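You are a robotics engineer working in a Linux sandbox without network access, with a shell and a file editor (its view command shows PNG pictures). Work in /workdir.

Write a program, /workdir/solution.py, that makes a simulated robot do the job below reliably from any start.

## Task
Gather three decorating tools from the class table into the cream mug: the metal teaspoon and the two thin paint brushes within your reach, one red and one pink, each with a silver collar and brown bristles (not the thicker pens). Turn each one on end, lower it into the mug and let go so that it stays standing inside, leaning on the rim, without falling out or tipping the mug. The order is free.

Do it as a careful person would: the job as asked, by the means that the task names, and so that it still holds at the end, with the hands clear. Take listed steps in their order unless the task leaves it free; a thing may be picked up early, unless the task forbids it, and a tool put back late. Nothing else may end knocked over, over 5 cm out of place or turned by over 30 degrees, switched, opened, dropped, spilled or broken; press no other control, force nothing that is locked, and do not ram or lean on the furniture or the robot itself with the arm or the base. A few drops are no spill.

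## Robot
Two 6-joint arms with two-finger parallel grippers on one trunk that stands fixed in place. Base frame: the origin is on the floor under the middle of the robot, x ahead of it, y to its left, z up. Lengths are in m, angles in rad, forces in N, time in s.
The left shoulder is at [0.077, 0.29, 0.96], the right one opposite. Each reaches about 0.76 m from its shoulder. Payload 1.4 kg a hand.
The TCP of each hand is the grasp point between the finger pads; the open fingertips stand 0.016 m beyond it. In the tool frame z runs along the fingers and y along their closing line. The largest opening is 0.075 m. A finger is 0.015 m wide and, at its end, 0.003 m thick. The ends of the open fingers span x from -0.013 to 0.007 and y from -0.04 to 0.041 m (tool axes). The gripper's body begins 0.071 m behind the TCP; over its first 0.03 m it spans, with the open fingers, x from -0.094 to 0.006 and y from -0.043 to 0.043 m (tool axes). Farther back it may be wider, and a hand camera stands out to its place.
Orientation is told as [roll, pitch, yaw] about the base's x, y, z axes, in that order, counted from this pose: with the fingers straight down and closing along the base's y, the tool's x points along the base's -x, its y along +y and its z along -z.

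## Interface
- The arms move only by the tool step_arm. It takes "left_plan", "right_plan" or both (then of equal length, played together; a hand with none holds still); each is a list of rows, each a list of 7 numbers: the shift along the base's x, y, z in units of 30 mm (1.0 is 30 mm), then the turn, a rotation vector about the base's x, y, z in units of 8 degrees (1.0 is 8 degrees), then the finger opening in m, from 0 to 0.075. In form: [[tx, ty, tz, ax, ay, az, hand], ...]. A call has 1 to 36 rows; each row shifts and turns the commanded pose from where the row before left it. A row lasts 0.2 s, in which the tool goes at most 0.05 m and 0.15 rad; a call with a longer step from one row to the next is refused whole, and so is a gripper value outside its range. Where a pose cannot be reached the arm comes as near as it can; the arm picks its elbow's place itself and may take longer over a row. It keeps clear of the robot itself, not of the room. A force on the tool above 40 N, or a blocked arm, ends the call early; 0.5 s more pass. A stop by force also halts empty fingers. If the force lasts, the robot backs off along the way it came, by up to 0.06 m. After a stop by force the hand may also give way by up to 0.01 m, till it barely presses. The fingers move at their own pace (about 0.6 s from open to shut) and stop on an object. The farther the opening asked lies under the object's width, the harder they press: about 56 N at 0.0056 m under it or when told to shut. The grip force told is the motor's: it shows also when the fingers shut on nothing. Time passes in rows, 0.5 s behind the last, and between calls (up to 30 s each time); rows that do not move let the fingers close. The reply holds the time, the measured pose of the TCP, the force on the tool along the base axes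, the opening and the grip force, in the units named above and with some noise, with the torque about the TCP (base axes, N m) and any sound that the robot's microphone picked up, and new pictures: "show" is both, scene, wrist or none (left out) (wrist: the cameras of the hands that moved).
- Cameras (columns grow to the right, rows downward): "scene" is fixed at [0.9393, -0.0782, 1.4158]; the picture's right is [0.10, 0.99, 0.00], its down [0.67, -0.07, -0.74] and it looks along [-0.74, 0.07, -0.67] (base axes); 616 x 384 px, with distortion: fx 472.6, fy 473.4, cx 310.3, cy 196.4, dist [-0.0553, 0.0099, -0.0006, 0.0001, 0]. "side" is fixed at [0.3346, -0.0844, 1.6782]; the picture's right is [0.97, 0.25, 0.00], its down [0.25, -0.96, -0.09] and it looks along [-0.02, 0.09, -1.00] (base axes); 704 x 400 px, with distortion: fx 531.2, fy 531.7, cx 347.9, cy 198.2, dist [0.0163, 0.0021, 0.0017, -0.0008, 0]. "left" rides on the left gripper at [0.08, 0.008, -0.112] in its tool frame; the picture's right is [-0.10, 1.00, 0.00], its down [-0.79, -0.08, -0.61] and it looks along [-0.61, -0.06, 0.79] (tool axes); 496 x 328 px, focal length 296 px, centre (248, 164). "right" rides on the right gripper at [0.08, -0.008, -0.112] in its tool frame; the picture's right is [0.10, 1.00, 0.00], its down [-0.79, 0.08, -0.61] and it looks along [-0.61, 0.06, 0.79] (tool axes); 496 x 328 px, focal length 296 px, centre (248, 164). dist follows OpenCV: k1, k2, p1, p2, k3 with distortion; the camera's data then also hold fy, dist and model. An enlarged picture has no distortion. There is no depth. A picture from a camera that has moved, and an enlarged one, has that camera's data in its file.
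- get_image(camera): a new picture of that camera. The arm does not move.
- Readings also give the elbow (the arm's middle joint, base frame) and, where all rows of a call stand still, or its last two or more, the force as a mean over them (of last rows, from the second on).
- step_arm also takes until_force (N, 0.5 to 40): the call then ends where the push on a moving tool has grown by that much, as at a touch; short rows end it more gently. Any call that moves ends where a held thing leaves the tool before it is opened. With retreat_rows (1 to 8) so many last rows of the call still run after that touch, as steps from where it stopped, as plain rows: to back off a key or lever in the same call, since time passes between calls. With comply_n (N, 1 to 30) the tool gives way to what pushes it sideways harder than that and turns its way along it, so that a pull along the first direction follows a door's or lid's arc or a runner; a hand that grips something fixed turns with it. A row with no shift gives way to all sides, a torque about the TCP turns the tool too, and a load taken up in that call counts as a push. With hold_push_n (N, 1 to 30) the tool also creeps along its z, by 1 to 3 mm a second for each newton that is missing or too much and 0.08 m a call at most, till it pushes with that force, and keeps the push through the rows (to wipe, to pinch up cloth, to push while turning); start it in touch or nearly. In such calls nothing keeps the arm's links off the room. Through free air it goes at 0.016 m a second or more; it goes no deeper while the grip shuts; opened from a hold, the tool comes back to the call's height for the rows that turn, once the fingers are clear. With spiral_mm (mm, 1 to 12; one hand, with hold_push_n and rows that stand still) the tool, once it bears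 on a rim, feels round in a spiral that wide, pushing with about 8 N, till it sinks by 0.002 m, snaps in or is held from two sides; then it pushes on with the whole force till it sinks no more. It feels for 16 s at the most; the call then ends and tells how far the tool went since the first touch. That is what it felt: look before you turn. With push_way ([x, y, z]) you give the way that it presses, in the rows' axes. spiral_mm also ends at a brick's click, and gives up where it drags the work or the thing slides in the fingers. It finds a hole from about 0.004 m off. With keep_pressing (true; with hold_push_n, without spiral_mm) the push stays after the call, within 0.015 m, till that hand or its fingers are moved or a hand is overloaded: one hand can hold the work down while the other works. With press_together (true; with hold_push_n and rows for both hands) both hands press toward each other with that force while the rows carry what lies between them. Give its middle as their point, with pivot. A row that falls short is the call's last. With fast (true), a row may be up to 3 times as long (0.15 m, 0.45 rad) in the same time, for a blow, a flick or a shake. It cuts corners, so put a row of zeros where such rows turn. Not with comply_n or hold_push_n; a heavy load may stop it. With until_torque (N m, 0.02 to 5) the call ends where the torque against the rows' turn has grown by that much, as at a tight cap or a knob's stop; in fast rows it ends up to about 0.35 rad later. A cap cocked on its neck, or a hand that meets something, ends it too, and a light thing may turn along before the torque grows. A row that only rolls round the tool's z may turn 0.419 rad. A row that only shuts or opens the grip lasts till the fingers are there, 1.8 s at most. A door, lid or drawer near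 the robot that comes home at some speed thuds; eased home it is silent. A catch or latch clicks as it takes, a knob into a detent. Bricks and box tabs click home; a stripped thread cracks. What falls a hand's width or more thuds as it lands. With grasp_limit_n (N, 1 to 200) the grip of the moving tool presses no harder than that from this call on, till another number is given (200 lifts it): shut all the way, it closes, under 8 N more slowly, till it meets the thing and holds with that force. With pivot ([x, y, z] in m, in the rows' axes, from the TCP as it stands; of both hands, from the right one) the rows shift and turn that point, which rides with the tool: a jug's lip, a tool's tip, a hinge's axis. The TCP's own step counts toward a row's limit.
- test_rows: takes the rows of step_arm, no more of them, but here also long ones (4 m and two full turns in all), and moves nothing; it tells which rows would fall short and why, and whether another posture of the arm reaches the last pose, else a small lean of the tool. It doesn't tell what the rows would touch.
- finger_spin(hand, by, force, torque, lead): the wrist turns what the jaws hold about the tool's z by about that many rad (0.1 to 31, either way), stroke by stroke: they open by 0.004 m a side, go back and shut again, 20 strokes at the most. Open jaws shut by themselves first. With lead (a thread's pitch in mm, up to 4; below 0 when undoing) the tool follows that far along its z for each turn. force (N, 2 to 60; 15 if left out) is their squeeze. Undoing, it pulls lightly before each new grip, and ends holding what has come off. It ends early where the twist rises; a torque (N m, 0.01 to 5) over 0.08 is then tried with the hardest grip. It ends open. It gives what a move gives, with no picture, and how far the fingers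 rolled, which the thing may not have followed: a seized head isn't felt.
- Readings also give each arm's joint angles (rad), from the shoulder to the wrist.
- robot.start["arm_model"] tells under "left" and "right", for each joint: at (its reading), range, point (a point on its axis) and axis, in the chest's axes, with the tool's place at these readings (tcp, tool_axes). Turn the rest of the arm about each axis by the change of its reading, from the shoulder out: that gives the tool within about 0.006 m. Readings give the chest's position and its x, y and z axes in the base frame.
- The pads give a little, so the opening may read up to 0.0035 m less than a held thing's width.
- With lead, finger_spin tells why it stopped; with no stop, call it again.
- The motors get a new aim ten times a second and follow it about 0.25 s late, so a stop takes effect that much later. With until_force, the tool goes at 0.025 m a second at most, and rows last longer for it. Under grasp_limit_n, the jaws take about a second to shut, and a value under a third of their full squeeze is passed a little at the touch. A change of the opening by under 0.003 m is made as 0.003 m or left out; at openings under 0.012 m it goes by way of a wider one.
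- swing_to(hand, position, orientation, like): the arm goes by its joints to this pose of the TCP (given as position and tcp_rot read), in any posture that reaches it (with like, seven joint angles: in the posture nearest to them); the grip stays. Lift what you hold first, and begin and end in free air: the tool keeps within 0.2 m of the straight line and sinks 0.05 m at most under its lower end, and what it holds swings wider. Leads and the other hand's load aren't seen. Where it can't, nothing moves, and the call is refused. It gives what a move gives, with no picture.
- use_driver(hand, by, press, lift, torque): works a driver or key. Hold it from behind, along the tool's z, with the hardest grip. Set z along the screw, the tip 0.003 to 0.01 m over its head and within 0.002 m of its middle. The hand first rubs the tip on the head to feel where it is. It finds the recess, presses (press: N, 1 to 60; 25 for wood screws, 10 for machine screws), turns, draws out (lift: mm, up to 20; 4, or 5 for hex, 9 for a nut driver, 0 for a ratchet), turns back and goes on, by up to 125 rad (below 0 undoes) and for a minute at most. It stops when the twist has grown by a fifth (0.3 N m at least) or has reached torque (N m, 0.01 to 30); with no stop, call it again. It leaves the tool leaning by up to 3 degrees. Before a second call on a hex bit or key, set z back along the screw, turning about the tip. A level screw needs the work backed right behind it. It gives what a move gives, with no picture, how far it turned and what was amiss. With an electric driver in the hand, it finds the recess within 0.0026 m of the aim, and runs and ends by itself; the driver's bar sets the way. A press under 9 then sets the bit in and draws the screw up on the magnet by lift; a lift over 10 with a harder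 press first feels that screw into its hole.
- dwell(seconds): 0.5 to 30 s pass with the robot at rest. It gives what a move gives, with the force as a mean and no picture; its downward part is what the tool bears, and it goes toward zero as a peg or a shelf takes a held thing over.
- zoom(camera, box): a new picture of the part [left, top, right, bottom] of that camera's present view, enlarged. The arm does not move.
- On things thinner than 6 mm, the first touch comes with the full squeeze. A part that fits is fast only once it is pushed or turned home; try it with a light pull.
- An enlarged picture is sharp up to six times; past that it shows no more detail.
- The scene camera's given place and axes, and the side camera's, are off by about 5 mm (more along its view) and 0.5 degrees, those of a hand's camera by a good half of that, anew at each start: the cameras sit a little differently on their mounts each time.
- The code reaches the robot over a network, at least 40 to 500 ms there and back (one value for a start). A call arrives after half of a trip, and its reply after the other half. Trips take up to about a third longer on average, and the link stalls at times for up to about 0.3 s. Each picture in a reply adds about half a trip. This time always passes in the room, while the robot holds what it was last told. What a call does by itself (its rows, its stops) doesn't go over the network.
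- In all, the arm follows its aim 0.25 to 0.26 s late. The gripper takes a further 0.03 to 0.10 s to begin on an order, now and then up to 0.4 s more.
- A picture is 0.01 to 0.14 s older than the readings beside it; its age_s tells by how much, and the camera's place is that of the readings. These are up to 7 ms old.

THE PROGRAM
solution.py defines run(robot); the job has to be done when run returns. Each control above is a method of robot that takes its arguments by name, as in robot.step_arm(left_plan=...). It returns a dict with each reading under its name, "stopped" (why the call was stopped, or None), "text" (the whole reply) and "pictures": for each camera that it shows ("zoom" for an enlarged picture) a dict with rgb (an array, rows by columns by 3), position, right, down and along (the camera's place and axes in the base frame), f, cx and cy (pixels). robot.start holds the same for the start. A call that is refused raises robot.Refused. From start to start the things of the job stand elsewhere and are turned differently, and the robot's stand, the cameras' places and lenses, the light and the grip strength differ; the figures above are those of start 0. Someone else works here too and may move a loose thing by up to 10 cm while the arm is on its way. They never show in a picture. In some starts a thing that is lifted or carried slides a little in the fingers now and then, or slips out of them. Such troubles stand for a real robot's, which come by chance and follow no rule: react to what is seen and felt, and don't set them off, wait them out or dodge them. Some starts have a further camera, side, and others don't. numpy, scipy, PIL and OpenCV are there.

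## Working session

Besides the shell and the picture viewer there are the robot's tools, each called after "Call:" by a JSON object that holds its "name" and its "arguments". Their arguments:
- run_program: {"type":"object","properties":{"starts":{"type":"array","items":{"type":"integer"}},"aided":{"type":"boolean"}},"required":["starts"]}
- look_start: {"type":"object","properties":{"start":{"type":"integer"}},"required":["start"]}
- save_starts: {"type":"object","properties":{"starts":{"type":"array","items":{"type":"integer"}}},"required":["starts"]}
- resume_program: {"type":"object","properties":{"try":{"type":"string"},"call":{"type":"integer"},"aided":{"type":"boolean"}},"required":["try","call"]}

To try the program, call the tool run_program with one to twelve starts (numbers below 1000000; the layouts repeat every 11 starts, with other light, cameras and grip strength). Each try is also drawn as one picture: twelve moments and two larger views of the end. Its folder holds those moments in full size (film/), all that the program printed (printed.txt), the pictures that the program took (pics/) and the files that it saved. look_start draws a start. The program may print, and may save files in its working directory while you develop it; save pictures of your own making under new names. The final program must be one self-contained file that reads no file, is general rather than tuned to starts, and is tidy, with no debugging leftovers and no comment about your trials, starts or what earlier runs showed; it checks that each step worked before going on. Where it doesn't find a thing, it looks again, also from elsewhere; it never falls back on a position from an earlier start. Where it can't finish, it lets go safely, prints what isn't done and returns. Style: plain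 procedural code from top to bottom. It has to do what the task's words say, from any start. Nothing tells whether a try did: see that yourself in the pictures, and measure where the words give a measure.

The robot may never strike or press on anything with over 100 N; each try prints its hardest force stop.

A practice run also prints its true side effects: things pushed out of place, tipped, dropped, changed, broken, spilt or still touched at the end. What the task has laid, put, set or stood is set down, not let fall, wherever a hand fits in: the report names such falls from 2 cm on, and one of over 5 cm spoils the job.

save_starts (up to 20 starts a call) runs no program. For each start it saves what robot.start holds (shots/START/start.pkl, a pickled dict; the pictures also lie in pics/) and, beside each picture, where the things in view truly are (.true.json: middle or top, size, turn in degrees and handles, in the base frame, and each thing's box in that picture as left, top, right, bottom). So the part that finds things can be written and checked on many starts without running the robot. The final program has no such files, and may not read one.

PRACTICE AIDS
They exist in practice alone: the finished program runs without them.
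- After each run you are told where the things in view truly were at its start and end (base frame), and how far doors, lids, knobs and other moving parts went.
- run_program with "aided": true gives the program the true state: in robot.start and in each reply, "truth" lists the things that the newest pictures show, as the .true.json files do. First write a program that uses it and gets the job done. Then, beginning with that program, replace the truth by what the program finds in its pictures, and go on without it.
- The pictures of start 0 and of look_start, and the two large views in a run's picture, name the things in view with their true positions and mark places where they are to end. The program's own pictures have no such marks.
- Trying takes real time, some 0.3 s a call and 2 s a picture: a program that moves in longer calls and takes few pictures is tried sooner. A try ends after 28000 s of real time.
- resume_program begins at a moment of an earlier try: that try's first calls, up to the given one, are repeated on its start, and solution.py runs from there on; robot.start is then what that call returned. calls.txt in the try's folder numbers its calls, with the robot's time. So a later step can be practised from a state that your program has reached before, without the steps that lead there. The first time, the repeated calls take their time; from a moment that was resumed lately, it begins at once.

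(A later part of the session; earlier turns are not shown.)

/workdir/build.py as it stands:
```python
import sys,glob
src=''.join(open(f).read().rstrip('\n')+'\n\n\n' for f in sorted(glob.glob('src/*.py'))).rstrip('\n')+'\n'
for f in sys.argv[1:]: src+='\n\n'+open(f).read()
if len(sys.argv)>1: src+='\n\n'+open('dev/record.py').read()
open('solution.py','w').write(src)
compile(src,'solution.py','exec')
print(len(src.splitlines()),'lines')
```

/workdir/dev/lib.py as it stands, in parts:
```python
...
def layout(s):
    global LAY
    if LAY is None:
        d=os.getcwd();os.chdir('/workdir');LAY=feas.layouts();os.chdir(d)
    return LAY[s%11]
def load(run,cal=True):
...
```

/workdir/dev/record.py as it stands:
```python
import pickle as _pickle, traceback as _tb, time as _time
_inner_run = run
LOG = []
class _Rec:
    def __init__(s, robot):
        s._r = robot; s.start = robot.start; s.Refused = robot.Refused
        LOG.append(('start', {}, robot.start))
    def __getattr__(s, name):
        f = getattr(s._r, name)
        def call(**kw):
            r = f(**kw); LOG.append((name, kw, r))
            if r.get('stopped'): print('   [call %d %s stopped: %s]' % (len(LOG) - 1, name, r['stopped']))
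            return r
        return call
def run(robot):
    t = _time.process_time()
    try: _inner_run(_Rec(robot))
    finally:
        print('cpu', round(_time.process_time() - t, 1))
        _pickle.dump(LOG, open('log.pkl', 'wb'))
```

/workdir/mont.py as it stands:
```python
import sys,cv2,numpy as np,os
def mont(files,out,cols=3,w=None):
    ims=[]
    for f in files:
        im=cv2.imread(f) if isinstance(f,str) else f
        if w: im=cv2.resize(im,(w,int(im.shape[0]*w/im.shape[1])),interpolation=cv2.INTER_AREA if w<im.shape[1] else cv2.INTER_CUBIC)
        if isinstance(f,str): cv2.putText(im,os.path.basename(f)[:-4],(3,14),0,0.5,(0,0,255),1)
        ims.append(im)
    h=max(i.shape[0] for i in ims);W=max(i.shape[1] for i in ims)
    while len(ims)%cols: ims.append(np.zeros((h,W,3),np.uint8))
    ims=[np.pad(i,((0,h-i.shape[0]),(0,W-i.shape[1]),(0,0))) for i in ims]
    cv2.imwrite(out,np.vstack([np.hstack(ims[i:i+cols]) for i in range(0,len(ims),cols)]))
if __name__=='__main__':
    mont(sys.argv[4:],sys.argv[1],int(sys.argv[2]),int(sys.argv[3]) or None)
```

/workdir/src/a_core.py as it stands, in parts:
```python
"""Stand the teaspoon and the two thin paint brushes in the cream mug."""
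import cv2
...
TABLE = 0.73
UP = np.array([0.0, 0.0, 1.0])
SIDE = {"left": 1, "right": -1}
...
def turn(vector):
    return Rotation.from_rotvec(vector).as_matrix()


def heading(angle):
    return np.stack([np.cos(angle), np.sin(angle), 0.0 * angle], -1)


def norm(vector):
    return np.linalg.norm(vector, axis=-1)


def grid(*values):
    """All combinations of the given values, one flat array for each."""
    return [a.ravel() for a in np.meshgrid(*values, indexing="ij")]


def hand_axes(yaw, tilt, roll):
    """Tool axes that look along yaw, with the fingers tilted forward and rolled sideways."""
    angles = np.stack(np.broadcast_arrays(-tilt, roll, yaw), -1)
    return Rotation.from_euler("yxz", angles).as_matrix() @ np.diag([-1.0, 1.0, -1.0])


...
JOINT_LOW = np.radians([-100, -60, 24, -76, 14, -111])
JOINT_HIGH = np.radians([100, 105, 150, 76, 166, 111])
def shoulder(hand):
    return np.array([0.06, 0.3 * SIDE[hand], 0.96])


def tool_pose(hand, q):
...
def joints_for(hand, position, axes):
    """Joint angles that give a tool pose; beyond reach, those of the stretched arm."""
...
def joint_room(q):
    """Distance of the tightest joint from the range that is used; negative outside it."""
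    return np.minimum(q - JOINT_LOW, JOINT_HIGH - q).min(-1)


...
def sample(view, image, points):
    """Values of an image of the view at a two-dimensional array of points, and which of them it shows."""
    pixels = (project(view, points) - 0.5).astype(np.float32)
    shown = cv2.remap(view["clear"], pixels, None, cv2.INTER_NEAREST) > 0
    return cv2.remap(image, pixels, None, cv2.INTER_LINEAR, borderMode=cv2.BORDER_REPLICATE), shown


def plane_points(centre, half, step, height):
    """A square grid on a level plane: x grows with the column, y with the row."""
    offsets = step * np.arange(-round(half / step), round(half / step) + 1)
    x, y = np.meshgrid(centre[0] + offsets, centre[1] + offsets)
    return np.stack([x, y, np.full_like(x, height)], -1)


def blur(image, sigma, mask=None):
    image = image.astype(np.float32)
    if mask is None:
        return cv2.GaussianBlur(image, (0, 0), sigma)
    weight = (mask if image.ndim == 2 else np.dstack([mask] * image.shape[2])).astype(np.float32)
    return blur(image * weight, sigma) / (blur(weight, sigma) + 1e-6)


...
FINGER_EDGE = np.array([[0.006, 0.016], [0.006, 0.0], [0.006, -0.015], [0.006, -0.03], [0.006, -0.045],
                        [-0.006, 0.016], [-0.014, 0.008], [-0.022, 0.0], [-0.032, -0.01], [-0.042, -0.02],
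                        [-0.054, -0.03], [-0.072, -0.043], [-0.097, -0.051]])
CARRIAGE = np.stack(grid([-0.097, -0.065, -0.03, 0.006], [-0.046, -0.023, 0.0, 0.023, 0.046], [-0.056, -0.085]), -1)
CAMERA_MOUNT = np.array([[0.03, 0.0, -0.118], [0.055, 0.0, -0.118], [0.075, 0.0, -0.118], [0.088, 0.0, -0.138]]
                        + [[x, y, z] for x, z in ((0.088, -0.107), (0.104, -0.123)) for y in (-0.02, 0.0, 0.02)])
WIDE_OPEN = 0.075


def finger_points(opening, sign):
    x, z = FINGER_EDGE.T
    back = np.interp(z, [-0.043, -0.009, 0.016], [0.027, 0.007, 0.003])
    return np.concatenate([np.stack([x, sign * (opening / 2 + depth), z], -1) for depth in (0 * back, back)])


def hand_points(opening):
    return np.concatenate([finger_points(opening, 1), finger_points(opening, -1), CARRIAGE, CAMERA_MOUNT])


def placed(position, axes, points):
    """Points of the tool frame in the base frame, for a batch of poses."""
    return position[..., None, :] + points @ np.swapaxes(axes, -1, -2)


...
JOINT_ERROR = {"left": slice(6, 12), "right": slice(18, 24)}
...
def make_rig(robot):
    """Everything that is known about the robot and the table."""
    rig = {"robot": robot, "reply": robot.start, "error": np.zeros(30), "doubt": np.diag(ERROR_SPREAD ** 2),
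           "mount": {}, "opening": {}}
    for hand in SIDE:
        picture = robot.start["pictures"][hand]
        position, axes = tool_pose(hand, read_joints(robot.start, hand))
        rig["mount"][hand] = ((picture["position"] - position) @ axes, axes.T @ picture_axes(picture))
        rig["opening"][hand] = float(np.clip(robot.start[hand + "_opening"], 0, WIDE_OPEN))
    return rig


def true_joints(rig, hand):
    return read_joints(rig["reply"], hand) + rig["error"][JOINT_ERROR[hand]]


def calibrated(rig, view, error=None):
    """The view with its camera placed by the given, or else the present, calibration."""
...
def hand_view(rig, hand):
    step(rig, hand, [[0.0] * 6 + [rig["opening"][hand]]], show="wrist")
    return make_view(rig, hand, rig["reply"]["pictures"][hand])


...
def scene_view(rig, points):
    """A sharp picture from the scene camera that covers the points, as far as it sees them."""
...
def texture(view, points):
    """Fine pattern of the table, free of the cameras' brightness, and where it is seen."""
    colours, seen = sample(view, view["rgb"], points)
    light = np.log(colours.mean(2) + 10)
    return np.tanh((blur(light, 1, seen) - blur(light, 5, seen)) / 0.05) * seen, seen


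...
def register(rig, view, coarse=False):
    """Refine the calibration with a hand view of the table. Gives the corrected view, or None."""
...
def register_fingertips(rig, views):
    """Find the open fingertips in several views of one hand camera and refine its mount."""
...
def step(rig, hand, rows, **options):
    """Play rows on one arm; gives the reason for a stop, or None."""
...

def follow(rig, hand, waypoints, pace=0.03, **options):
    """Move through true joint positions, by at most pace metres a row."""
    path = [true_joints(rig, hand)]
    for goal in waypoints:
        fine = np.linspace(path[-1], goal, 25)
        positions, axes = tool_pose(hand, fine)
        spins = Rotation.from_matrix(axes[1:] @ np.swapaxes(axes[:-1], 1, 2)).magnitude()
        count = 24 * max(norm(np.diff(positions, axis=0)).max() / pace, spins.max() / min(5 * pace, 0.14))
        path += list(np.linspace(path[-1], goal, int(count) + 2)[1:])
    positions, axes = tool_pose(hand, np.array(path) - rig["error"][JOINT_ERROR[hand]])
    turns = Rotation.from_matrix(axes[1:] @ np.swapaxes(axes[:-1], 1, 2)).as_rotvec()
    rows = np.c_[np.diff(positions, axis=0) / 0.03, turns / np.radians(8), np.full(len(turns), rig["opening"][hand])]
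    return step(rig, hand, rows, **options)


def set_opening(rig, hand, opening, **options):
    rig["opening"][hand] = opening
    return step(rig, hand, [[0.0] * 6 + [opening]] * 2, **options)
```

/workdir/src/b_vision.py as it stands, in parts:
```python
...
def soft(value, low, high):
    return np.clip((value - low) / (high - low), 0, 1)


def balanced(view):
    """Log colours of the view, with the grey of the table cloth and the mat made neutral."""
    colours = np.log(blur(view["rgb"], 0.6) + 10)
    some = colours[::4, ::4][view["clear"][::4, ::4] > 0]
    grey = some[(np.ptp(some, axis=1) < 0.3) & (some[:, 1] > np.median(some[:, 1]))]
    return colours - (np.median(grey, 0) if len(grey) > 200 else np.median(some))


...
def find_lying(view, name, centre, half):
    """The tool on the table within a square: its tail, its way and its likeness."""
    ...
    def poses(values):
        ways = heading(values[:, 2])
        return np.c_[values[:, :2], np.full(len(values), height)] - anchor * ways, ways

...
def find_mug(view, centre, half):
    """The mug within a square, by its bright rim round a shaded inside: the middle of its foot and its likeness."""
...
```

```bash
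cd /workdir && python3 - <<'E'
s=open('src/a_core.py').read()
s=s.replace('''WIDE_OPEN = 0.075
''','''WRIST = np.stack(grid([-0.075, -0.044, -0.013], [-0.03, 0.03], [-0.12, -0.16, -0.2]), -1)
WIDE_OPEN = 0.075
''').replace('''CARRIAGE, CAMERA_MOUNT])
''','''CARRIAGE, CAMERA_MOUNT, WRIST])


def gap_to_box(points, low, high):
    outside = np.maximum(np.subtract(low, points), np.subtract(points, high))
    return norm(np.maximum(outside, 0)) + np.minimum(outside.max(-1), 0)


def gap_to_hand(position, axes, opening, points):
    """Distance of each of the points from the solid hand, for a batch of poses."""
    local = (points - position[..., None, :]) @ axes
    x, y, z = np.moveaxis(local, -1, 0)
    slope = np.interp(z, FINGER_EDGE[:4:-1, 1], FINGER_EDGE[:4:-1, 0])
    fingers = np.max([z - 0.016, -0.056 - z, x - 0.006, 0.7 * (slope - x), np.abs(y) - opening / 2 - finger_thickness(z)], 0)
    return np.min([fingers] + [gap_to_box(local, part.min(0), part.max(0)) for part in (CARRIAGE, CAMERA_MOUNT, WRIST)], 0)
''').replace('''def finger_points(opening, sign):
    x, z = FINGER_EDGE.T
    back = np.interp(z, [-0.043, -0.009, 0.016], [0.027, 0.007, 0.003])
    return np.concatenate([np.stack([x, sign * (opening / 2 + depth), z], -1) for depth in (0 * back, back)])
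''','''def finger_thickness(z):
    return np.interp(z, [-0.043, -0.009, 0.016], [0.027, 0.007, 0.003])


def finger_points(opening, sign):
    x, z = FINGER_EDGE.T
    return np.concatenate([np.stack([x, sign * (opening / 2 + share * finger_thickness(z)), z], -1) for share in (0, 1)])
''')
a=s.index('def follow');b=s.index('def set_opening')
s=s[:a]+'''def turns_between(axes):
    return Rotation.from_matrix(axes[1:] @ np.swapaxes(axes[:-1], 1, 2)).as_rotvec()


def follow(rig, hand, waypoints, pace=0.04, **options):
    """Move through true joint positions, by at most pace metres a row."""
    corners = np.vstack([true_joints(rig, hand), waypoints])
    path = np.concatenate([np.linspace(a, b, 30) for a, b in zip(corners, corners[1:])])
    positions, axes = tool_pose(hand, path)
    effort = np.maximum(norm(np.diff(positions, axis=0)) / pace, norm(turns_between(axes)) / min(5 * pace, 0.13))
    progress = np.r_[0, np.cumsum(effort)]
    marks = np.linspace(0, progress[-1], int(progress[-1]) + 2)
    path = np.stack([np.interp(marks, progress, joint) for joint in path.T], -1)
    positions, axes = tool_pose(hand, path - rig["error"][JOINT_ERROR[hand]])
    rows = np.c_[np.diff(positions, axis=0) / 0.03, turns_between(axes) / np.radians(8), np.full(len(path) - 1, rig["opening"][hand])]
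    return step(rig, hand, rows, **options)


'''+s[b:]
s=s.replace('''"mount": {}, "opening": {}}''','''"mount": {}, "opening": {}, "mug": None, "standing": {}}''')
open('src/a_core.py','w').write(s)
E
cat > src/c_plan.py <<'E'
# ---------------------------------------------------------------- planning
# A tool is taken near one end, with the rest of it under the sloping side of the fingers,
# so that it hangs down when the hand comes to the mug from the side. A grip tells where
# the tool lies in the hand: its free end ("foot") and the way from there to its other end ("rise").

CROSSBAR = ([-0.03, -0.41, 0.83], [0.2, 0.41, 0.89])
CLUTTER_TOP = TABLE + 0.09
PARKED = np.radians([72, 12, 98, 62, 90, 0])
FINGER_CORNER = np.array([0.005, 0.0, 0.016])
HOVER = 0.1
DROP = 0.007


def shortfall(gap, wanted):
    """0 where the gap is as wide as wanted, 1 where it is gone, and steeply more beyond."""
    return (np.maximum(wanted - gap, 0) / wanted) ** 2


def grip_opening(name, by_head):
    return 0.05 if name == "teaspoon" and by_head else 0.03


def standing_points(rig, lowest):
    """Points of the tools that already stand in the mug."""
    points = [foot + np.linspace(0, LENGTH[name], 24)[:, None] * rise for name, (foot, rise) in rig["standing"].items()]
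    points = np.reshape(points, (-1, 3))
    return points[points[:, 2] > lowest]


def mug_top(rig):
    return standing_points(rig, MUG_RIM)[:, 2].max(initial=MUG_RIM)


def crowding(rig, hand, position, axes, opening):
    """Cost of poses for coming near the joints' limits, the trunk, the mug and what stands in it."""
    ring = rig["mug"] * [1, 1, 0]
    mug = np.concatenate([ring + MUG_OUTER * AROUND + height * UP for height in (MUG_RIM, MUG_RIM - 0.04)])
    handle = np.concatenate([ring + radius * AROUND[::2] + height * UP
                             for radius, height in ((0.058, HANDLE_TOP), (HANDLE_OUT, HANDLE_TOP - 0.018))])
    gaps = [gap_to_hand(position, axes, opening, points).min(-1, initial=1)
            for points in (mug, standing_points(rig, MUG_RIM), handle)]
    trunk = gap_to_box(placed(position, axes, hand_points(opening)), *CROSSBAR).min(-1)
    return (shortfall(joint_room(joints_for(hand, position, axes)), 0.08) + 8 * shortfall(trunk, 0.035)
            + 8 * shortfall(gaps[0], 0.014) + 4 * shortfall(gaps[1] - 0.004, 0.016) + np.minimum(shortfall(gaps[2], 0.012), 3))


def pick_pose(name, tail, way, by_head, tilt, roll):
    """The hand's pose with its fingertips on the table, and the grip that it gets there."""
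    length, rise = LENGTH[name], way if by_head else -way
    foot = tail if by_head else tail + length * way
    axes = hand_axes(np.arctan2(-rise[1], -rise[0]), tilt, roll)
    position = foot + (length - (0.022 if by_head else 0.018)) * rise - axes @ FINGER_CORNER
    position -= (foot[2] - TABLE) * np.cross(rise, axes[:, 1]) * np.sign(np.cross(rise, axes[:, 1])[2]) / np.cos(roll)
    return position, axes, {"foot": (foot - position) @ axes, "rise": rise @ axes, "by_head": by_head}


def insertion(rig, name, grip, axes, shift, heights):
    """The hand's places while the tool's foot sinks to each of the heights, its shaft staying inside the rim."""
    rise, heights = axes @ grip["rise"], np.asarray(heights)[:, None, None]
    slant = rise / rise[:, 2:] * [1, 1, 0]
    feet = rig["mug"] * [1, 1, 0] + shift + heights * UP - slant * np.maximum(MUG_RIM - heights, 0) / 2
    return feet - axes @ grip["foot"], feet


def plan_release(rig, hand, name, grip):
    """The best way to stand a held tool in the mug: its cost, the hand's axes and the shift from the mug's middle."""
    lean, toward, spin = grid(np.radians([5, 11, 17, 23]), np.radians(np.arange(0, 360, 30)), np.radians(np.arange(0, 360, 8)))
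    upright = Rotation.align_vectors([UP], [grip["rise"]])[0].as_matrix()
    axes = turn(lean[:, None] * heading(toward + np.pi / 2)) @ turn(spin[:, None] * UP) @ upright
    heights = [MUG_FLOOR + DROP, MUG_RIM - 0.03, mug_top(rig) + 0.02]
    places, _ = insertion(rig, name, grip, axes, 0, heights)
    room = joint_room(joints_for(hand, places, np.broadcast_to(axes, places.shape + (3,)))).min(0)
    shifts = np.vstack([[0, 0, 0], 0.012 * AROUND[::6]])
    index, shift = grid(np.nonzero(room > 0)[0], np.arange(len(shifts)))
    if not len(index):
        return np.inf, None, None
    axes, shift = axes[index], shifts[shift]
    places, feet = insertion(rig, name, grip, axes, shift, heights)
    rise = axes @ grip["rise"]
    half_width = 0.012 if name == "teaspoon" and not grip["by_head"] else 0.004
    at_rim = feet[0] + rise * ((MUG_RIM - feet[0, :, 2]) / rise[:, 2])[:, None]
    walls = MUG_INNER - np.maximum(norm((feet[0] - rig["mug"])[:, :2]) + half_width, norm((at_rim - rig["mug"])[:, :2]) + 0.004)
    cost = 2 * lean[index] + 20 * norm(shift) + 3 * shortfall(walls, 0.016) + shortfall(room[index], 0.08)
    others = standing_points(rig, 0) - feet[0][:, None]
    apart = norm(np.cross(others, rise[:, None])).min(-1, initial=1) - half_width - 0.004
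    cost += 2 * shortfall(apart, 0.014)
    best = np.argsort(cost)[:500]
    cost = cost[best] + sum(crowding(rig, hand, place[best], axes[best], grip_opening(name, grip["by_head"])) for place in places[:2])
    return cost.min(), axes[best[cost.argmin()]], shift[best[cost.argmin()]]


def plan_pick(rig, name, tail, way, spent=()):
    """The best hand, end, tilt and roll for taking a lying tool, or None; spent ones cost more."""
    options = []
    for hand in SIDE:
        for by_head in (False, True):
            for tilt in np.radians([10, 17, 24, 31, 38, 45]):
                rolled = []
                for roll in np.radians([0, 7, -7, 14, -14, 21, -21]):
                    position, axes, grip = pick_pose(name, tail, way, by_head, tilt, roll)
                    places, axes = position + np.outer([0, 0.04], UP), np.array([axes, axes])
                    if joint_room(joints_for(hand, places, axes)).min() > 0:
                        cost = crowding(rig, hand, places, axes, grip_opening(name, by_head)).max() + 15 * roll ** 2
                        rolled.append((cost, roll, grip))
                if rolled:
                    cost, roll, grip = min(rolled, key=lambda option: option[0])
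                    cost += 10 * max(tilt - 0.3, 0) ** 2 + (by_head == (name == "teaspoon")) + spent.count((hand, by_head))
                    options.append((cost, hand, by_head, tilt, roll, grip))
    best, lowest = None, 30
    for cost, hand, by_head, tilt, roll, grip in sorted(options, key=lambda option: option[0]):
        if cost < lowest:
            cost += plan_release(rig, hand, name, grip)[0]
        if cost < lowest:
            best, lowest = (hand, by_head, tilt, roll), cost
    return best


def gap_to_cylinder(points, centre, radius, top):
    out, above = norm(points[..., :2] - centre[:2]) - radius, points[..., 2] - top
    return np.where((out > 0) & (above > 0), np.hypot(out, above), np.maximum(out, above))


def route(rig, hand, goal, load=None):
    """Joint waypoints to the goal that keep the hand and its load over the things on the table."""
    start = true_joints(rig, hand)
    body = hand_points(rig["opening"][hand])
    share = np.linspace(0, 1, 21)[:, None]
    bends = np.sin(np.pi * share * [1, 2, 3, 4])
    top = mug_top(rig) if rig["mug"] is not None else None

    def path(values):
        return start + share * (goal - start) + bends @ values.reshape(-1, 6)

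    def misfit(values):
        q = path(values)
        points = placed(*tool_pose(hand, q), body if load is None else np.vstack([body, load]))
        gaps = [points[..., 2] - CLUTTER_TOP, gap_to_box(points, *CROSSBAR) - 0.025]
        if top is not None:
            gaps.append(gap_to_cylinder(points, rig["mug"], 0.08, top))
        terms = [values * np.repeat([1, 2, 3, 4], 6), 100 * np.maximum(0.015 - np.min(gaps, -1), 0), 100 * np.minimum(joint_room(q), 0)]
        if load is not None:
            middle = points[:, len(body):].mean(1)
            terms.append(8 * (middle - middle[0] - share * (middle[-1] - middle[0])))
        return np.concatenate([term.ravel() for term in terms])

    return path(least_squares(misfit, np.zeros(24), max_nfev=25).x)[1:]


def viewpoint(rig, hand, spot, roll=None):
    """Joint angles from which the hand's camera looks down on a spot, or None."""
    yaw, tilt, lean, distance = grid(np.radians(np.arange(0, 360, 12)), np.radians([-25, -15, -5, 5, 15, 25]),
                                     np.radians([-15, 0, 15]), [0.24, 0.29, 0.34])
    axes = hand_axes(yaw, tilt, lean)
    sight = axes @ [-0.38, 0, 0.925]
    position = spot - axes @ rig["mount"][hand][0] - distance[:, None] * sight
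    q = joints_for(hand, position, axes)
    points = placed(position, axes, hand_points(WIDE_OPEN))
    free = (joint_room(q) > 0.03) & (points[..., 2].min(1) > CLUTTER_TOP + 0.04) & (gap_to_box(points, *CROSSBAR).min(1) > 0.04)
    if rig["mug"] is not None:
        free &= gap_to_cylinder(points, rig["mug"], 0.08, mug_top(rig)).min(1) > 0.025
    effort = np.abs(q[:, 5] - roll) if roll is not None else 0.1 * norm(q - true_joints(rig, hand))
    cost = effort + 5 * (1 + sight[:, 2]) + 2 * distance
    return q[free][cost[free].argmin()] if free.any() else None
E
cat > t13.py <<'E'
exec(open('dev/lib.py').read())
K={'teaspoon':'spoon','red brush':'red','pink brush':'pink'}
rig=load('006_start0',False)[0]
for s in range(11):
    L=layout(s);rig['mug']=np.r_[L['mug'][0][:2],TABLE];rig['standing']={}
    for name,k in K.items():
        c,u,ln=L[k];tail=np.r_[(c-u*ln/2)[:2],LYING_HEIGHT[name]];t=time.time()
        p=plan_pick(rig,name,tail,u);t=time.time()-t
        if p is None: print(s,k,'NONE');continue
        hand,by_head,tilt,roll=p
        P,R,grip=pick_pose(name,tail,u,*p[1:])
        cost,Rr,shift=plan_release(rig,hand,name,grip)
        pl,feet=insertion(rig,name,grip,Rr[None],shift,[MUG_FLOOR+DROP]);rise=Rr@grip['rise']
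        print(s,k,hand[0],'head' if by_head else 'tail',np.degrees([tilt,roll]).round(),'pick',crowding(rig,hand,P,R,0.03).round(1),np.degrees(joints_for(hand,P,R)).round(),'rel',round(cost,1),'lean',np.degrees(np.arccos(rise[2])).round(),np.degrees(np.arctan2(rise[1],rise[0])).round(),np.degrees(joints_for(hand,pl[0,0],Rr)).round(),f't{t:.1f}')
        d=rise*[1,1,0];d/=norm(d);foot=feet[0,0]-DROP*UP;top=rig['mug']+0.097*UP+0.032*d
        rig['standing'][name]=(foot,(top-foot)/norm(top-foot))
E
python3 t13.py
```

```text
0 spoon r tail [24.  7.] pick 0.0 [ 18.  43. 104.   8.  88. -13.] rel 0.2 lean 5.0 150.0 [  15.   44.  103.   20.   28. -101.] t0.3
0 red r tail [24.  0.] pick 0.1 [53. 51. 86. 18. 92. -5.] rel 0.9 lean 5.0 60.0 [ 13.  47.  97.  33.  28. -97.] t0.8
0 pink l head [24.  0.] pick 0.0 [ -19.   28.  129.   28.  113. -104.] rel 1.9 lean 5.0 60.0 [-62.  56.  75.  47.  28. -89.] t0.3
1 spoon r tail [17.  0.] pick 0.0 [ 14.  67.  52.  65.  74. 106.] rel 1.1 lean 5.0 30.0 [ 14.  48. 104.  45.  19. -78.] t0.4
1 red l tail [24.  0.] pick 0.0 [-15.  42. 103.  36. 114. -93.] rel 0.7 lean 5.0 150.0 [-24.  40. 119.   4. 156. 105.] t0.4
1 pink r tail [10.  7.] pick 22.6 [ 67.  70.  48.  51.  95. -60.] rel 1.6 lean 11.0 60.0 [ 15.  45. 107.  43.  18. -83.] t0.3
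2 spoon l head [ 38. -21.] pick 10.3 [-69.  49. 100.   1.  58.  74.] rel 0.2 lean 5.0 0.0 [-15.  50.  83.  45. 143.  98.] t0.2
2 red l head [24.  0.] pick 0.1 [-21.  47.  94.  22.  73.  43.] rel 1.0 lean 11.0 30.0 [-57.  48.  90.  34.  35. -99.] t0.3
2 pink l head [17. 14.] pick 0.0 [-10.  75.  38.  50. 105. -81.] rel 1.0 lean 11.0 -120.0 [-14.  45.  98.  26. 152.  99.] t0.3
3 spoon r head [24.  0.] pick 0.0 [14. 50. 89. 17. 93. -6.] rel 0.4 lean 11.0 90.0 [  18.   61.   64.   46.   35. -104.] t0.2
3 red l head [31.  0.] pick 0.0 [-25.  42. 107.   6.  71.  35.] rel 1.1 lean 5.0 -0.0 [ -53.   56.   75.   39.   36. -105.] t0.5
3 pink l tail [10.  0.] pick 0.0 [ 1. 44. 98. 28. 87. 15.] rel 1.4 lean 11.0 60.0 [-53.  66.  61.  48.  20. -91.] t0.3
4 spoon r head [24. -7.] pick 0.0 [  9.  60.  67.  52.  65. 106.] rel 0.4 lean 11.0 -30.0 [ 55.  41. 103.  26. 144. 102.] t0.3
4 red l head [24.  0.] pick 0.0 [ -25.   45.   97.   44.  113. -105.] rel 1.2 lean 5.0 -120.0 [-22.  54.  82.  36. 151.  97.] t0.3
4 pink r tail [10.  7.] pick 22.6 [ 67.  68.  51.  49.  94. -55.] rel 1.7 lean 11.0 -60.0 [ 59.  53.  88.  49. 160.  76.] t0.1
5 spoon r head [24.  0.] pick 0.0 [ 16.  66.  57.  34.  95. -10.] rel 0.4 lean 11.0 -30.0 [ 48.  67.  53.  53. 145. 101.] t0.1
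5 red l tail [24.  0.] pick 0.0 [ -7.  40. 106.  22. 111. -60.] rel 1.0 lean 5.0 -120.0 [-14.  70.  51.  50. 151.  99.] t0.2
5 pink l head [10.  0.] pick 0.0 [ -17.   31.  123.   29.  100. -107.] rel 2.2 lean 11.0 -90.0 [-15.  68.  57.  42. 159. 106.] t0.3
6 spoon r head [24. 21.] pick 0.0 [ -2.  29. 137. -15.  77. -22.] rel 0.4 lean 11.0 90.0 [ -2.  45.  95.  46.  35. -83.] t0.3
6 red r tail [24.  0.] pick 0.0 [35. 57. 74. 24. 88.  5.] rel 1.1 lean 11.0 60.0 [ -4.  40. 106.  35.  34. -95.] t0.4
6 pink r tail [24.  7.] pick 0.0 [ 53.  72.  46.  40. 100. -38.] rel 1.0 lean 5.0 180.0 [ -7.  41. 107.  29.  23. -88.] t0.4
7 spoon r tail [24.  0.] pick 0.0 [  7.  63.  62.  53. 114. -85.] rel 0.2 lean 5.0 -0.0 [ 47.  60.  69.  41. 152. 104.] t0.2
7 red l tail [24.  0.] pick 0.0 [-28.  55.  78.  39.  67.  70.] rel 1.0 lean 5.0 90.0 [ -55.   68.   56.   39.   28. -104.] t0.3
7 pink l head [24.  0.] pick 0.0 [ -5.  42. 104.  10.  91.  -2.] rel 1.5 lean 5.0 90.0 [ -54.   68.   54.   40.   28. -107.] t0.2
8 spoon r tail [24.  0.] pick 0.0 [15. 60. 69. 36. 72. 48.] rel 0.2 lean 5.0 120.0 [ 11.  43. 103.  31.  29. -91.] t0.3
8 red r head [45.  0.] pick 5.7 [ 70.  60.  74.  24. 131. -59.] rel 1.0 lean 11.0 -150.0 [  10.   31.  119.   11.   42. -103.] t0.3
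8 pink l head [ 24. -14.] pick 0.4 [ -11.   33.  124.   44.  108. -109.] rel 1.9 lean 5.0 -60.0 [-24.  54.  78.  40. 152. 103.] t0.3
9 spoon r tail [ 24. -14.] pick 0.0 [-2. 67. 55. 44. 66. 90.] rel 0.2 lean 5.0 -0.0 [ 43.  57.  76.  44. 152.  98.] t0.2
9 red r head [24. -7.] pick 0.8 [ 36.  75.  39.  44. 103. -13.] rel 1.0 lean 11.0 90.0 [  3.  55.  76.  48.  35. -91.] t0.3
9 pink l tail [24.  0.] pick 0.0 [-14.  35. 119.   3.  96. -13.] rel 2.6 lean 17.0 120.0 [-59.  76.  40.  40.  25. -98.] t0.3
10 spoon r tail [24.  0.] pick 0.0 [-10.  49.  90.  43.  66.  94.] rel 0.2 lean 5.0 90.0 [-10.  38. 113.  49.  31. -67.] t0.3
10 red r tail [24.  0.] pick 0.0 [ 40.  38. 112.   6.  93.  -7.] rel 1.0 lean 11.0 60.0 [-10.  23. 135.  18.  35. -98.] t0.5
10 pink r head [10.  7.] pick 0.0 [ 54.  74.  40.  55.  94. -57.] rel 1.1 lean 11.0 120.0 [-13.  38. 122.  35.  20. -67.] t0.2
```

```bash
cd /workdir
python3 - <<'E'
s=open('src/c_plan.py').read()
s=s.replace('''    axes = hand_axes(np.arctan2(-rise[1], -rise[0]), tilt, roll)
    position = foot + (length - (0.022 if by_head else 0.018)) * rise - axes @ FINGER_CORNER
    position -= (foot[2] - TABLE) * np.cross(rise, axes[:, 1]) * np.sign(np.cross(rise, axes[:, 1])[2]) / np.cos(roll)
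''','''    ahead = -np.sign(tilt) * rise
    axes = hand_axes(np.arctan2(ahead[1], ahead[0]), tilt, roll)
    position = foot + (length - (0.022 if by_head else 0.018)) * rise - axes @ [0.005 * np.sign(tilt), 0, 0.016]
    position -= (foot[2] - TABLE) * np.cross(ahead, axes[:, 1]) / np.cos(roll)
''').replace('FINGER_CORNER = np.array([0.005, 0.0, 0.016])\n','')
s=s.replace('np.radians([10, 17, 24, 31, 38, 45])','np.radians([10, 17, 24, 31, 38, 45, -10, -17, -24])')
s=s.replace('''cost += 10 * max(tilt - 0.3, 0) ** 2 + (by_head == (name == "teaspoon")) + spent.count((hand, by_head))''','''cost += 10 * max(tilt - 0.3, 0) ** 2 if tilt > 0 else 1.5 + 20 * tilt ** 2
                    cost += (by_head == (name == "teaspoon")) + spent.count((hand, by_head))''')
s=s.replace('''    return cost.min(), axes''','''    lowest = placed(places[0][best], axes[best], hand_points(0))[..., 2].min(1)
    cost += 4 * shortfall(lowest - TABLE - 0.03, 0.06)
    return cost.min(), axes''')
open('src/c_plan.py','w').write(s)
E
python3 t13.py | cut -c1-140 | awk '{print}' | grep -E "^(1|2|4|8|9) "
cat > t14.py <<'E'
exec(open('dev/lib.py').read())
import json
CL={}
for s in range(11):
    T=[t for f in glob.glob(f'shots/{s}/pics/*.true.json')+glob.glob(f'shots/{s+11}/pics/*.true.json') for t in json.load(open(f))['things']]
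    m=[t for t in T if t['name']=='work mat'][0];R=turn(np.radians(m['yaw'])*UP);o=np.array(m['centre'])*[1,1,0]
    txt=f"{s} mat {o[:2]} {m['yaw']}"
    for k,t in layout(s).items(): txt+=f" {k} {((t[0]-o)@R)[:2].round(2)}"
    print(txt)
    for t in T:
        c=((np.array(t['centre'])-o)@R)
        if c[0]<0.33 and -0.35<c[1]<0.75 and t['name'] not in('paint brush','teaspoon','mug','desk mug','work mat'): CL[t['name'],round(c[0],2),round(c[1],2)]=(c.round(3).tolist(),t.get('size'),round(t.get('yaw',0)-m['yaw']))
pickle.dump(CL,open('dev/clutter.pkl','wb'))
for k,v in sorted(CL.items()): print(k[0],v)
E
python3 t14.py
```

```text
1 spoon r tail [24. -7.] pick 0.6 [ 11.  62.  63.  56.  65. 110.] rel 0.3 lean 5.0 120.0 [ 18.  44. 101.  49.  30. -73.] t0.5
1 red l tail [24.  0.] pick 0.0 [-15.  42. 103.  36. 114. -93.] rel 1.1 lean 11.0 -120.0 [-27.  45.  96.  37. 145.  92.] t0.5
1 pink l head [-10.   0.] pick 0.0 [-11.  45. 102.  43.  93.  18.] rel 1.9 lean 11.0 -90.0 [-29.  35. 100.  28. 159. -68.] t0.3
2 spoon r tail [-10.   0.] pick 0.0 [ 22.  56.  80.  54.  87. -15.] rel 0.5 lean 11.0 -0.0 [ 52.  34. 114. -26. 137. -24.] t0.2
2 red l head [24.  0.] pick 0.1 [-21.  47.  94.  22.  73.  43.] rel 1.3 lean 11.0 -90.0 [-15.  47.  91.  36. 145.  99.] t0.3
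2 pink l head [24. 14.] pick 0.0 [ -8.  74.  41.  48. 112. -83.] rel 1.6 lean 5.0 -120.0 [-13.  47.  91.  35. 151.  96.] t0.4
4 spoon r head [24. -7.] pick 0.0 [  9.  60.  67.  52.  65. 106.] rel 0.4 lean 11.0 -30.0 [ 55.  41. 103.  26. 144. 102.] t0.3
4 red l head [24.  0.] pick 0.0 [ -25.   45.   97.   44.  113. -105.] rel 1.4 lean 11.0 -120.0 [-24.  49.  88.  32. 145. 100.] t0.4
4 pink l head [-10.   0.] pick 0.0 [ -9.  43. 106.  40.  94.  22.] rel 1.3 lean 11.0 -150.0 [-25.  44.  85.  36. 161. -81.] t0.2
8 spoon r tail [24.  0.] pick 0.0 [15. 60. 69. 36. 72. 48.] rel 0.3 lean 5.0 90.0 [ 11.  44. 100.  35.  29. -92.] t0.3
8 red l tail [-10.   0.] pick 0.0 [-16.  57.  77.  55.  93.  19.] rel 1.2 lean 11.0 -0.0 [-60.  37. 107. -17.  36.  32.] t0.2
8 pink l head [ 17. -14.] pick 0.0 [ -16.   31.  127.   40.  103. -104.] rel 2.3 lean 17.0 -0.0 [ -63.   56.   72.   45.   33. -105.] t0.4
9 spoon r tail [ 24. -14.] pick 0.0 [-2. 67. 55. 44. 66. 90.] rel 0.3 lean 5.0 90.0 [  3.  57.  75.  47.  29. -92.] t0.2
9 red r head [24. -7.] pick 0.8 [ 36.  75.  39.  44. 103. -13.] rel 1.2 lean 11.0 90.0 [  3.  58.  71.  51.  35. -91.] t0.3
9 pink l tail [10.  0.] pick 0.0 [-15.  43. 100.  27.  92. -13.] rel 2.2 lean 17.0 90.0 [-59.  77.  42.  40.  19. -97.] t0.2
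0 mat [ 0.537 -0.066] 45.0 pink [-0.03  0.32] red [0.04 0.24] spoon [-0.05 -0.05] mug [-0.05  0.11]Traceback (most recent call last):
  File "/workdir/t14.py", line 11, in <module>
    c=((np.array(t['centre'])-o)@R)
                 ~^^^^^^^^^^
KeyError: 'centre'
```

```bash
cd /workdir && sed -i "s/    for t in T:/    for t in [t for t in T if 'centre' in t]:/; s/^for k,v in sorted(CL.items()): print(k\[0\],v)/U={}\nfor k,v in sorted(CL.items()):\n    if not any(n==k[0] and norm(np.subtract(w[0],v[0]))<0.02 for (n,*_),w in U.items()): U[k]=v;print(k[0],v)\npickle.dump(U,open('dev\/clutter.pkl','wb'))/" t14.py && python3 t14.py
```

```text
0 mat [ 0.537 -0.066] 45.0 pink [-0.03  0.32] red [0.04 0.24] spoon [-0.05 -0.05] mug [-0.05  0.11]
1 mat [ 0.537 -0.066] 45.0 pink [0.03 0.36] red [0.05 0.23] spoon [-0.06 -0.03] mug [-0.11  0.16]
2 mat [ 0.429 -0.113] -45.0 pink [-0.03  0.33] red [-0.13  0.28] spoon [-0.03 -0.08] mug [-0.08  0.11]
3 mat [ 0.583 -0.076] 0.0 pink [-0.07  0.4 ] red [-0.06  0.23] spoon [-0.  -0.1] mug [-0.08  0.08]
4 mat [ 0.537 -0.066] 45.0 pink [0.03 0.37] red [-0.02  0.21] spoon [-0.06 -0.04] mug [-0.06  0.09]Traceback (most recent call last):
  File "/workdir/t14.py", line 6, in <module>
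    m=[t for t in T if t['name']=='work mat'][0];R=turn(np.radians(m['yaw'])*UP);o=np.array(m['centre'])*[1,1,0]
      ~~~~~~~~~~~~~~~~~~~~~~~~~~~~~~~~~~~~~~~^^^
IndexError: list index out of range
```

```bash
cd /workdir && sed -i "s/    m=\[t for t in T if t\['name'\]=='work mat'\]\[0\];/    m=([t for t in T if t['name']=='work mat']+[dict(centre=[0.607,-0.065,0],yaw=45)])[0];/" t14.py && python3 t14.py | tail -n +6
```

```text
5 mat [ 0.607 -0.065] 45 pink [-0.02  0.36] red [0.08 0.26] spoon [-0.03 -0.08] mug [-0.02  0.09]
6 mat [ 0.483 -0.176] 0.0 pink [-0.01  0.35] red [0.04 0.21] spoon [-0.03 -0.1 ] mug [-0.03  0.01]
7 mat [ 0.583 -0.126] 0.0 pink [-0.03  0.38] red [-0.05  0.26] spoon [-0.02 -0.2 ] mug [-0.06  0.08]
8 mat [ 0.537 -0.066] 45.0 pink [-0.01  0.38] red [0.05 0.28] spoon [ 0.   -0.05] mug [-0.08  0.09]
9 mat [ 0.583 -0.176] 0.0 pink [-0.09  0.35] red [0.  0.2] spoon [ 0.04 -0.06] mug [-0.06  0.07]
10 mat [ 0.433 -0.226] 0.0 pink [-0.02  0.38] red [-0.01  0.22] spoon [ 0.05 -0.06] mug [-0.06  0.04]
buttercream tub ([0.297, 0.395, 0.751], [0.108, 0.108, 0.043], 100)
buttercream tub lid ([0.297, 0.395, 0.772], [0.116, 0.116, 0.01], 100)
cornflour pot ([0.153, 0.439, 0.749], [0.068, 0.068, 0.039], 0)
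cornflour pot ([0.211, 0.098, 0.749], [0.068, 0.068, 0.039], 0)
cupcake box lid ([0.221, 0.605, 0.793], None, 0)
dusting pouch ([0.154, 0.439, 0.78], [0.039, 0.037, 0.064], 80)
dusting pouch ([0.211, 0.098, 0.774], [0.039, 0.037, 0.052], 40)
fluted pastry cutter ([0.164, 0.371, 0.748], [0.075, 0.075, 0.036], 0)
glass ramekin ([0.276, 0.247, 0.749], [0.077, 0.077, 0.038], 0)
large round pastry cutter ([0.187, 0.284, 0.745], [0.076, 0.076, 0.03], 0)
plain cupcake ([0.175, 0.571, 0.763], [0.065, 0.063, 0.062], -113)
plain cupcake ([0.177, 0.65, 0.763], [0.065, 0.063, 0.062], 93)
plain cupcake ([0.255, 0.569, 0.763], [0.065, 0.063, 0.062], -36)
white paper sheet ([-0.004, 0.554, 0.73], None, 0)
wooden rolling pin ([0.127, -0.003, 0.743], [0.189, 0.027, 0.027], 80)
yellow fondant bag ([0.214, -0.043, 0.74], [0.12, 0.14, 0.02], 2)
```

```bash
cd /workdir
python3 - <<'E'
s=open('src/c_plan.py').read()
s=s.replace('PARKED = np.radians([72, 12, 98, 62, 90, 0])','PARKED = np.radians([68, -5, 85, 65, 90, 0])').replace('HOVER = 0.1\n','IN_VIEW = np.array([-0.017, 0.0, 0.135])\n')
s=s.replace('''def insertion(''','''def hover_place(name, tail, way, axes):
    """Where the hand's camera has the whole tool in view before the fingers."""
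    return tail + LENGTH[name] / 2 * way - axes @ IN_VIEW


def nearest_joints(hand, position, axes):
    return np.clip(joints_for(hand, position, axes), JOINT_LOW, JOINT_HIGH)


def insertion(''')
s=s.replace('''                    places, axes = position + np.outer([0, 0.04], UP), np.array([axes, axes])
                    if joint_room(joints_for(hand, places, axes)).min() > 0:
''','''                    places = np.array([position, position + 0.04 * UP, hover_place(name, tail, way, axes)])
                    axes = np.array([axes] * 3)
                    if joint_room(joints_for(hand, places[:2], axes[:2])).min() > 0:
''')
s=s.replace("return (shortfall(joint_room(joints_for(hand, position, axes)), 0.08) +","return (np.minimum(shortfall(joint_room(joints_for(hand, position, axes)), 0.08), 2) +")
open('src/c_plan.py','w').write(s)
E
cat > src/d_act.py <<'E'
# ------------------------------------------------------------------ looking

WORK_AREA = np.stack(grid([0.16, 0.82], [-0.46, 0.46], [TABLE, TABLE + 0.1]), -1)
WORK_MIDDLE = np.array([0.5, 0.0, TABLE])
SURE = {"teaspoon": 0.25, "red brush": 0.62, "pink brush": 0.62, "mug": 0.6}


def travel(rig, hand, goal, load=None):
    return follow(rig, hand, route(rig, hand, goal, load), 0.045 if load is None else 0.035)


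def park(rig, hand):
    goal = PARKED * [SIDE[hand], 1, 1, 1, 1, 1]
    rig["opening"][hand] = WIDE_OPEN
    if np.abs(true_joints(rig, hand) - goal).max() > 0.2:
        travel(rig, hand, goal)


def look_at(rig, hand, spot, roll=None):
    """Take a hand picture of a spot from above; None if the arm cannot get there."""
    goal = viewpoint(rig, hand, spot, roll)
    if goal is None or travel(rig, hand, goal):
        return None
    return hand_view(rig, hand)


def registered(rig, view):
    return register(rig, view) or calibrated(rig, view)


def patterned_spots(rig, hand):
    """Places on the table with much pattern that the hand's camera can look at, best first."""
    survey = calibrated(rig, rig["survey"])
    points = plane_points(WORK_MIDDLE, 0.45, 0.0015, TABLE)
    pattern, _ = texture(survey, points)
    light = sample(survey, balanced(survey), points)[0].min(2) > -0.45
    worth = blur(np.minimum(np.abs(pattern), 0.4) * light, 35)[::20, ::20].ravel()
    spots = points[::20, ::20].reshape(-1, 3)
    worth *= soft(norm(spots - shoulder(hand)), 0.85, 0.55) * soft(norm(spots - WORK_MIDDLE), 0.6, 0.2)
    chosen = []
    for _ in range(3):
        chosen.append(spots[worth.argmax()])
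        worth *= norm(spots - chosen[-1]) > 0.1
    return chosen


def calibrate(rig, hand):
    """Register hand pictures taken with the wrist rolled three ways; tells whether enough of them fitted."""
    views, fitted = [], 0
    spots = patterned_spots(rig, hand)
    for spot, roll in zip(2 * spots, [-1.5, 0, 1.5, 0.7, -0.7, 0]):
        view = look_at(rig, hand, spot, roll)
        if view is not None:
            views.append(view)
            fitted += register(rig, view, coarse=True) is not None
        if fitted == 3:
            break
    done = fitted > 1 and register_fingertips(rig, views)
    park(rig, hand)
    return done
E
cat > dev/exp1.py <<'E'
def P(*a): print(*[np.round(x, 3) if isinstance(x, (np.ndarray, float)) else x for x in a])
def state(rig, hand, tag):
    r = rig["reply"]; p, R = tool_pose(hand, true_joints(rig, hand))
    tip = placed(p, R, hand_points(r[hand + "_opening"]))[:, 2].min()
    print('   %s tip %.1f F %s open %.1f grip %.0f' % (tag, (tip - TABLE) * 1000, np.round(r[hand + "_ft_force"]), r[hand + "_opening"] * 1000, r[hand + "_grasp_force"]))
def run(robot):
    np.set_printoptions(precision=3, suppress=True, linewidth=200)
    rig = make_rig(robot)
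    for hand in SIDE: park(rig, hand)
    rig["survey"] = scene_view(rig, WORK_AREA)
    rig["mug"], sc = find_mug(rig["survey"], WORK_MIDDLE, 0.45)
    for hand in SIDE: P('cal', hand, calibrate(rig, hand))
    P(rig["error"][:6])
    for name in LENGTH:
        view = scene_view(rig, WORK_AREA)
        rig["mug"], sc = find_mug(view, WORK_MIDDLE, 0.45)
        tail, way, s2 = find_lying(view, name, WORK_MIDDLE, 0.45)
        plan = plan_pick(rig, name, tail, way)
        hand, by_head, tilt, roll = plan
        P(name, sc, s2, hand, 'head' if by_head else 'tail', np.degrees([tilt, roll]))
        position, axes, grip = pick_pose(name, tail, way, *plan[1:])
        travel(rig, hand, nearest_joints(hand, hover_place(name, tail, way, axes), axes))
        view = hand_view(rig, hand); ok = register(rig, view); view = calibrated(rig, view)
        t2, w2, s3 = find_lying(view, name, tail + LENGTH[name] / 2 * way, 0.07)
        P('   hover reg', ok is not None, s3, (t2 - tail) * 1000, float(np.degrees(np.arccos(w2 @ way))))
        if w2 @ way > 0.95: tail, way = t2, w2
        position, axes, grip = pick_pose(name, tail, way, *plan[1:])
        rig["opening"][hand] = grip_opening(name, by_head)
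        at = lambda h: nearest_joints(hand, position + h * UP, axes)
        follow(rig, hand, [at(0.04), at(0.02)], 0.025)
        follow(rig, hand, [at(0.012)], 0.01); state(rig, hand, 'near')
        P('   miss', (tool_pose(hand, true_joints(rig, hand))[0] - position) * 1000)
        hand_view(rig, hand)
        if name == 'red brush':
            follow(rig, hand, [at(0.004)], 0.005)
            step(rig, hand, [[0] * 6 + [rig["opening"][hand]]] * 5, hold_push_n=3, push_way=[0, 0, -1]); state(rig, hand, 'push')
        else:
            for i in range(5):
                step(rig, hand, [[0, 0, -0.004 / 0.03, 0, 0, 0, rig["opening"][hand]]] + [[0] * 6 + [rig["opening"][hand]]] * 2); state(rig, hand, 'down')
        set_opening(rig, hand, 0.0); state(rig, hand, 'shut')
        hand_view(rig, hand)
        position = tool_pose(hand, true_joints(rig, hand))[0]
        follow(rig, hand, [at(0.04), at(0.09)], 0.02); state(rig, hand, 'lifted')
        hand_view(rig, hand)
        if rig["reply"][hand + "_opening"] > 0.0005:
            cost, axes, shift = plan_release(rig, hand, name, grip)
            hs = np.linspace(mug_top(rig) + 0.02, MUG_FLOOR + DROP, 6)
            places, feet = insertion(rig, name, grip, axes[None], shift, hs)
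            qs = [nearest_joints(hand, p[0], axes) for p in places]
            load = grip["foot"] + np.linspace(0, LENGTH[name], 5)[:, None] * grip["rise"]
            travel(rig, hand, qs[0], load); follow(rig, hand, qs[:1]); state(rig, hand, 'entry')
            view = hand_view(rig, hand); m, s4 = find_mug(view, rig["mug"], 0.03)
            P('   mug in hand view', s4, None if m is None else (m - rig["mug"]) * 1000, 'q', np.degrees(qs[-1]).round())
            scene_view(rig, rig["mug"] + np.stack(grid([-0.1, 0.1], [-0.1, 0.1], [0, 0.3]), -1))
            follow(rig, hand, qs[1:], 0.015); follow(rig, hand, qs[-1:]); state(rig, hand, 'in')
            hand_view(rig, hand)
            scene_view(rig, rig["mug"] + np.stack(grid([-0.06, 0.06], [-0.06, 0.06], [0, 0.15]), -1))
            set_opening(rig, hand, grip_opening(name, by_head))
            p = places[-1, 0] - 0.03 * axes[:, 2]
            follow(rig, hand, [nearest_joints(hand, p + h * UP, axes) for h in (0.015, 0.08)], 0.02)
            rise = axes @ grip["rise"]; d = rise * [1, 1, 0]; d /= norm(d); foot = feet[-1, 0] - DROP * UP; top = rig['mug'] + 0.097 * UP + 0.032 * d
            rig['standing'][name] = (foot, (top - foot) / norm(top - foot))
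            P('   expected', *rig['standing'][name])
            rig["opening"][hand] = WIDE_OPEN
            look_at(rig, hand, rig["mug"] + 0.06 * UP)
        park(rig, hand)
    scene_view(rig, WORK_AREA)
    _pickle.dump((rig['error'], rig['doubt']), open('cal.pkl', 'wb'))
E
python3 build.py dev/exp1.py
```

```text
894 lines
```

Call:
{"name": "run_program", "arguments": {"starts": [3], "aided": true}}

```text
start 3: the program ran to its end; ended at 202 s after 114 calls; force stops 0; side effects: none; picture: runs/007_start3/film.png
truly, at the start (base frame, m): paint brush middle [0.515, 0.319, 0.733], turned 16.0 degrees; desk mug top [0.504, 0.002, 0.739], turned -91.0 degrees; paint brush middle [0.522, 0.15, 0.733], turned -166.0 degrees; teaspoon middle [0.581, -0.177, 0.739], turned -172.0 degrees; mug middle [0.504, -0.016, 0.779], turned -91.0 degrees; work mat middle [0.583, -0.076, 0.731], turned 0.0 degrees; wooden rolling pin middle [0.71, -0.079, 0.743], turned 80.0 degrees; white paper sheet middle [0.579, 0.478, 0.73], its own corners [[0.487, 0.348, 0.73], [0.677, 0.353, 0.73], [0.671, 0.608, 0.73], [0.481, 0.603, 0.73]], 100% lying open
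truly, at the end (base frame, m): paint brush middle [0.514, -0.013, 0.804], turned 85.0 degrees; desk mug top [0.504, 0.001, 0.739], turned -91.0 degrees; paint brush middle [0.502, -0.007, 0.795], turned -85.0 degrees; teaspoon middle [0.604, -0.113, 0.739], turned 179.0 degrees
truly, parts that move: cupcake box lid turns from 0 (shut) to 125 (open) degrees: -0 at the start, -0 to -0 on the way, -0 at the end; plain cupcake box lid turns from 0 (shut) to 125 (open) degrees: 143.2 at the start, 143.2 to 143.2 on the way, 143.2 at the end
cal left True
cal right True
[ 0.004 -0.006 -0.001 -0.004  0.002  0.001]
teaspoon 0.7980384 0.404 right head [24.  0.]
   hover reg True 0.336 [ 4.889 -0.375  0.   ] 0.655
   near tip 11.8 F [1. 1. 2.] open 49.9 grip 0
   miss [-0.134 -0.418 12.302]
   down tip 7.8 F [-1. -1.  1.] open 49.9 grip 0
   down tip 3.1 F [-0. -0.  2.] open 49.9 grip 0
   down tip -0.1 F [ 0. -0.  1.] open 49.9 grip 0
   down tip -2.8 F [-2. -0.  4.] open 49.9 grip 0
   down tip -2.6 F [-2. -1.  5.] open 49.9 grip 0
   shut tip -2.4 F [-4. -1.  4.] open 0.0 grip 39
   lifted tip 63.8 F [ 0. -0. -3.] open 0.0 grip 40
red brush 0.7961104 0.946 left head [24.  0.]
   hover reg True 0.857 [1.188 0.024 0.   ] 1.074
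   near tip 11.4 F [ 3. -3.  1.] open 30.1 grip 0
   miss [-0.883  0.475 11.835]
   push tip 0.5 F [-4.  0.  5.] open 30.1 grip 0
   shut tip 1.5 F [-4.  2.  5.] open 3.9 grip 52
   lifted tip 72.8 F [ 3. -2. -3.] open 3.9 grip 52
   entry tip 184.0 F [ 6. -2.  1.] open 3.9 grip 52
   mug in hand view 0.0 None q [-17.  62.  60.  52. 139. 102.]
   in tip 88.9 F [-0.  0.  1.] open 3.9 grip 52
   expected [0.506 0.019 0.739] [ 0.    -0.45   0.893]
pink brush 0.70805347 0.897 left tail [17.  0.]
   hover reg True 0.733 [5.26  1.535 0.   ] 0.358
   near tip 11.2 F [ 2. -0.  2.] open 30.1 grip 0
   miss [-0.345  0.292 11.589]
   down tip 5.5 F [1. 0. 2.] open 30.1 grip 0
   down tip 1.4 F [-0.  0.  2.] open 30.1 grip 0
   down tip 1.4 F [-4.  0.  4.] open 30.1 grip 0
   down tip 1.4 F [-2.  0.  6.] open 30.1 grip 0
   down tip 0.7 F [-5.  0. 10.] open 30.1 grip 0
   shut tip 0.4 F [-4.  0. 10.] open 3.0 grip 52
   lifted tip 69.1 F [ 5.  0. -3.] open 3.0 grip 52
   entry tip 208.8 F [-2. -1. -2.] open 3.0 grip 52
   mug in hand view 0.0 None q [-15.  60.  67.  40. 152. 100.]
   in tip 87.3 F [1. 1. 2.] open 3.0 grip 52
   expected [0.522 0.014 0.739] [-0.32  -0.346  0.882]
cpu 15.3
```

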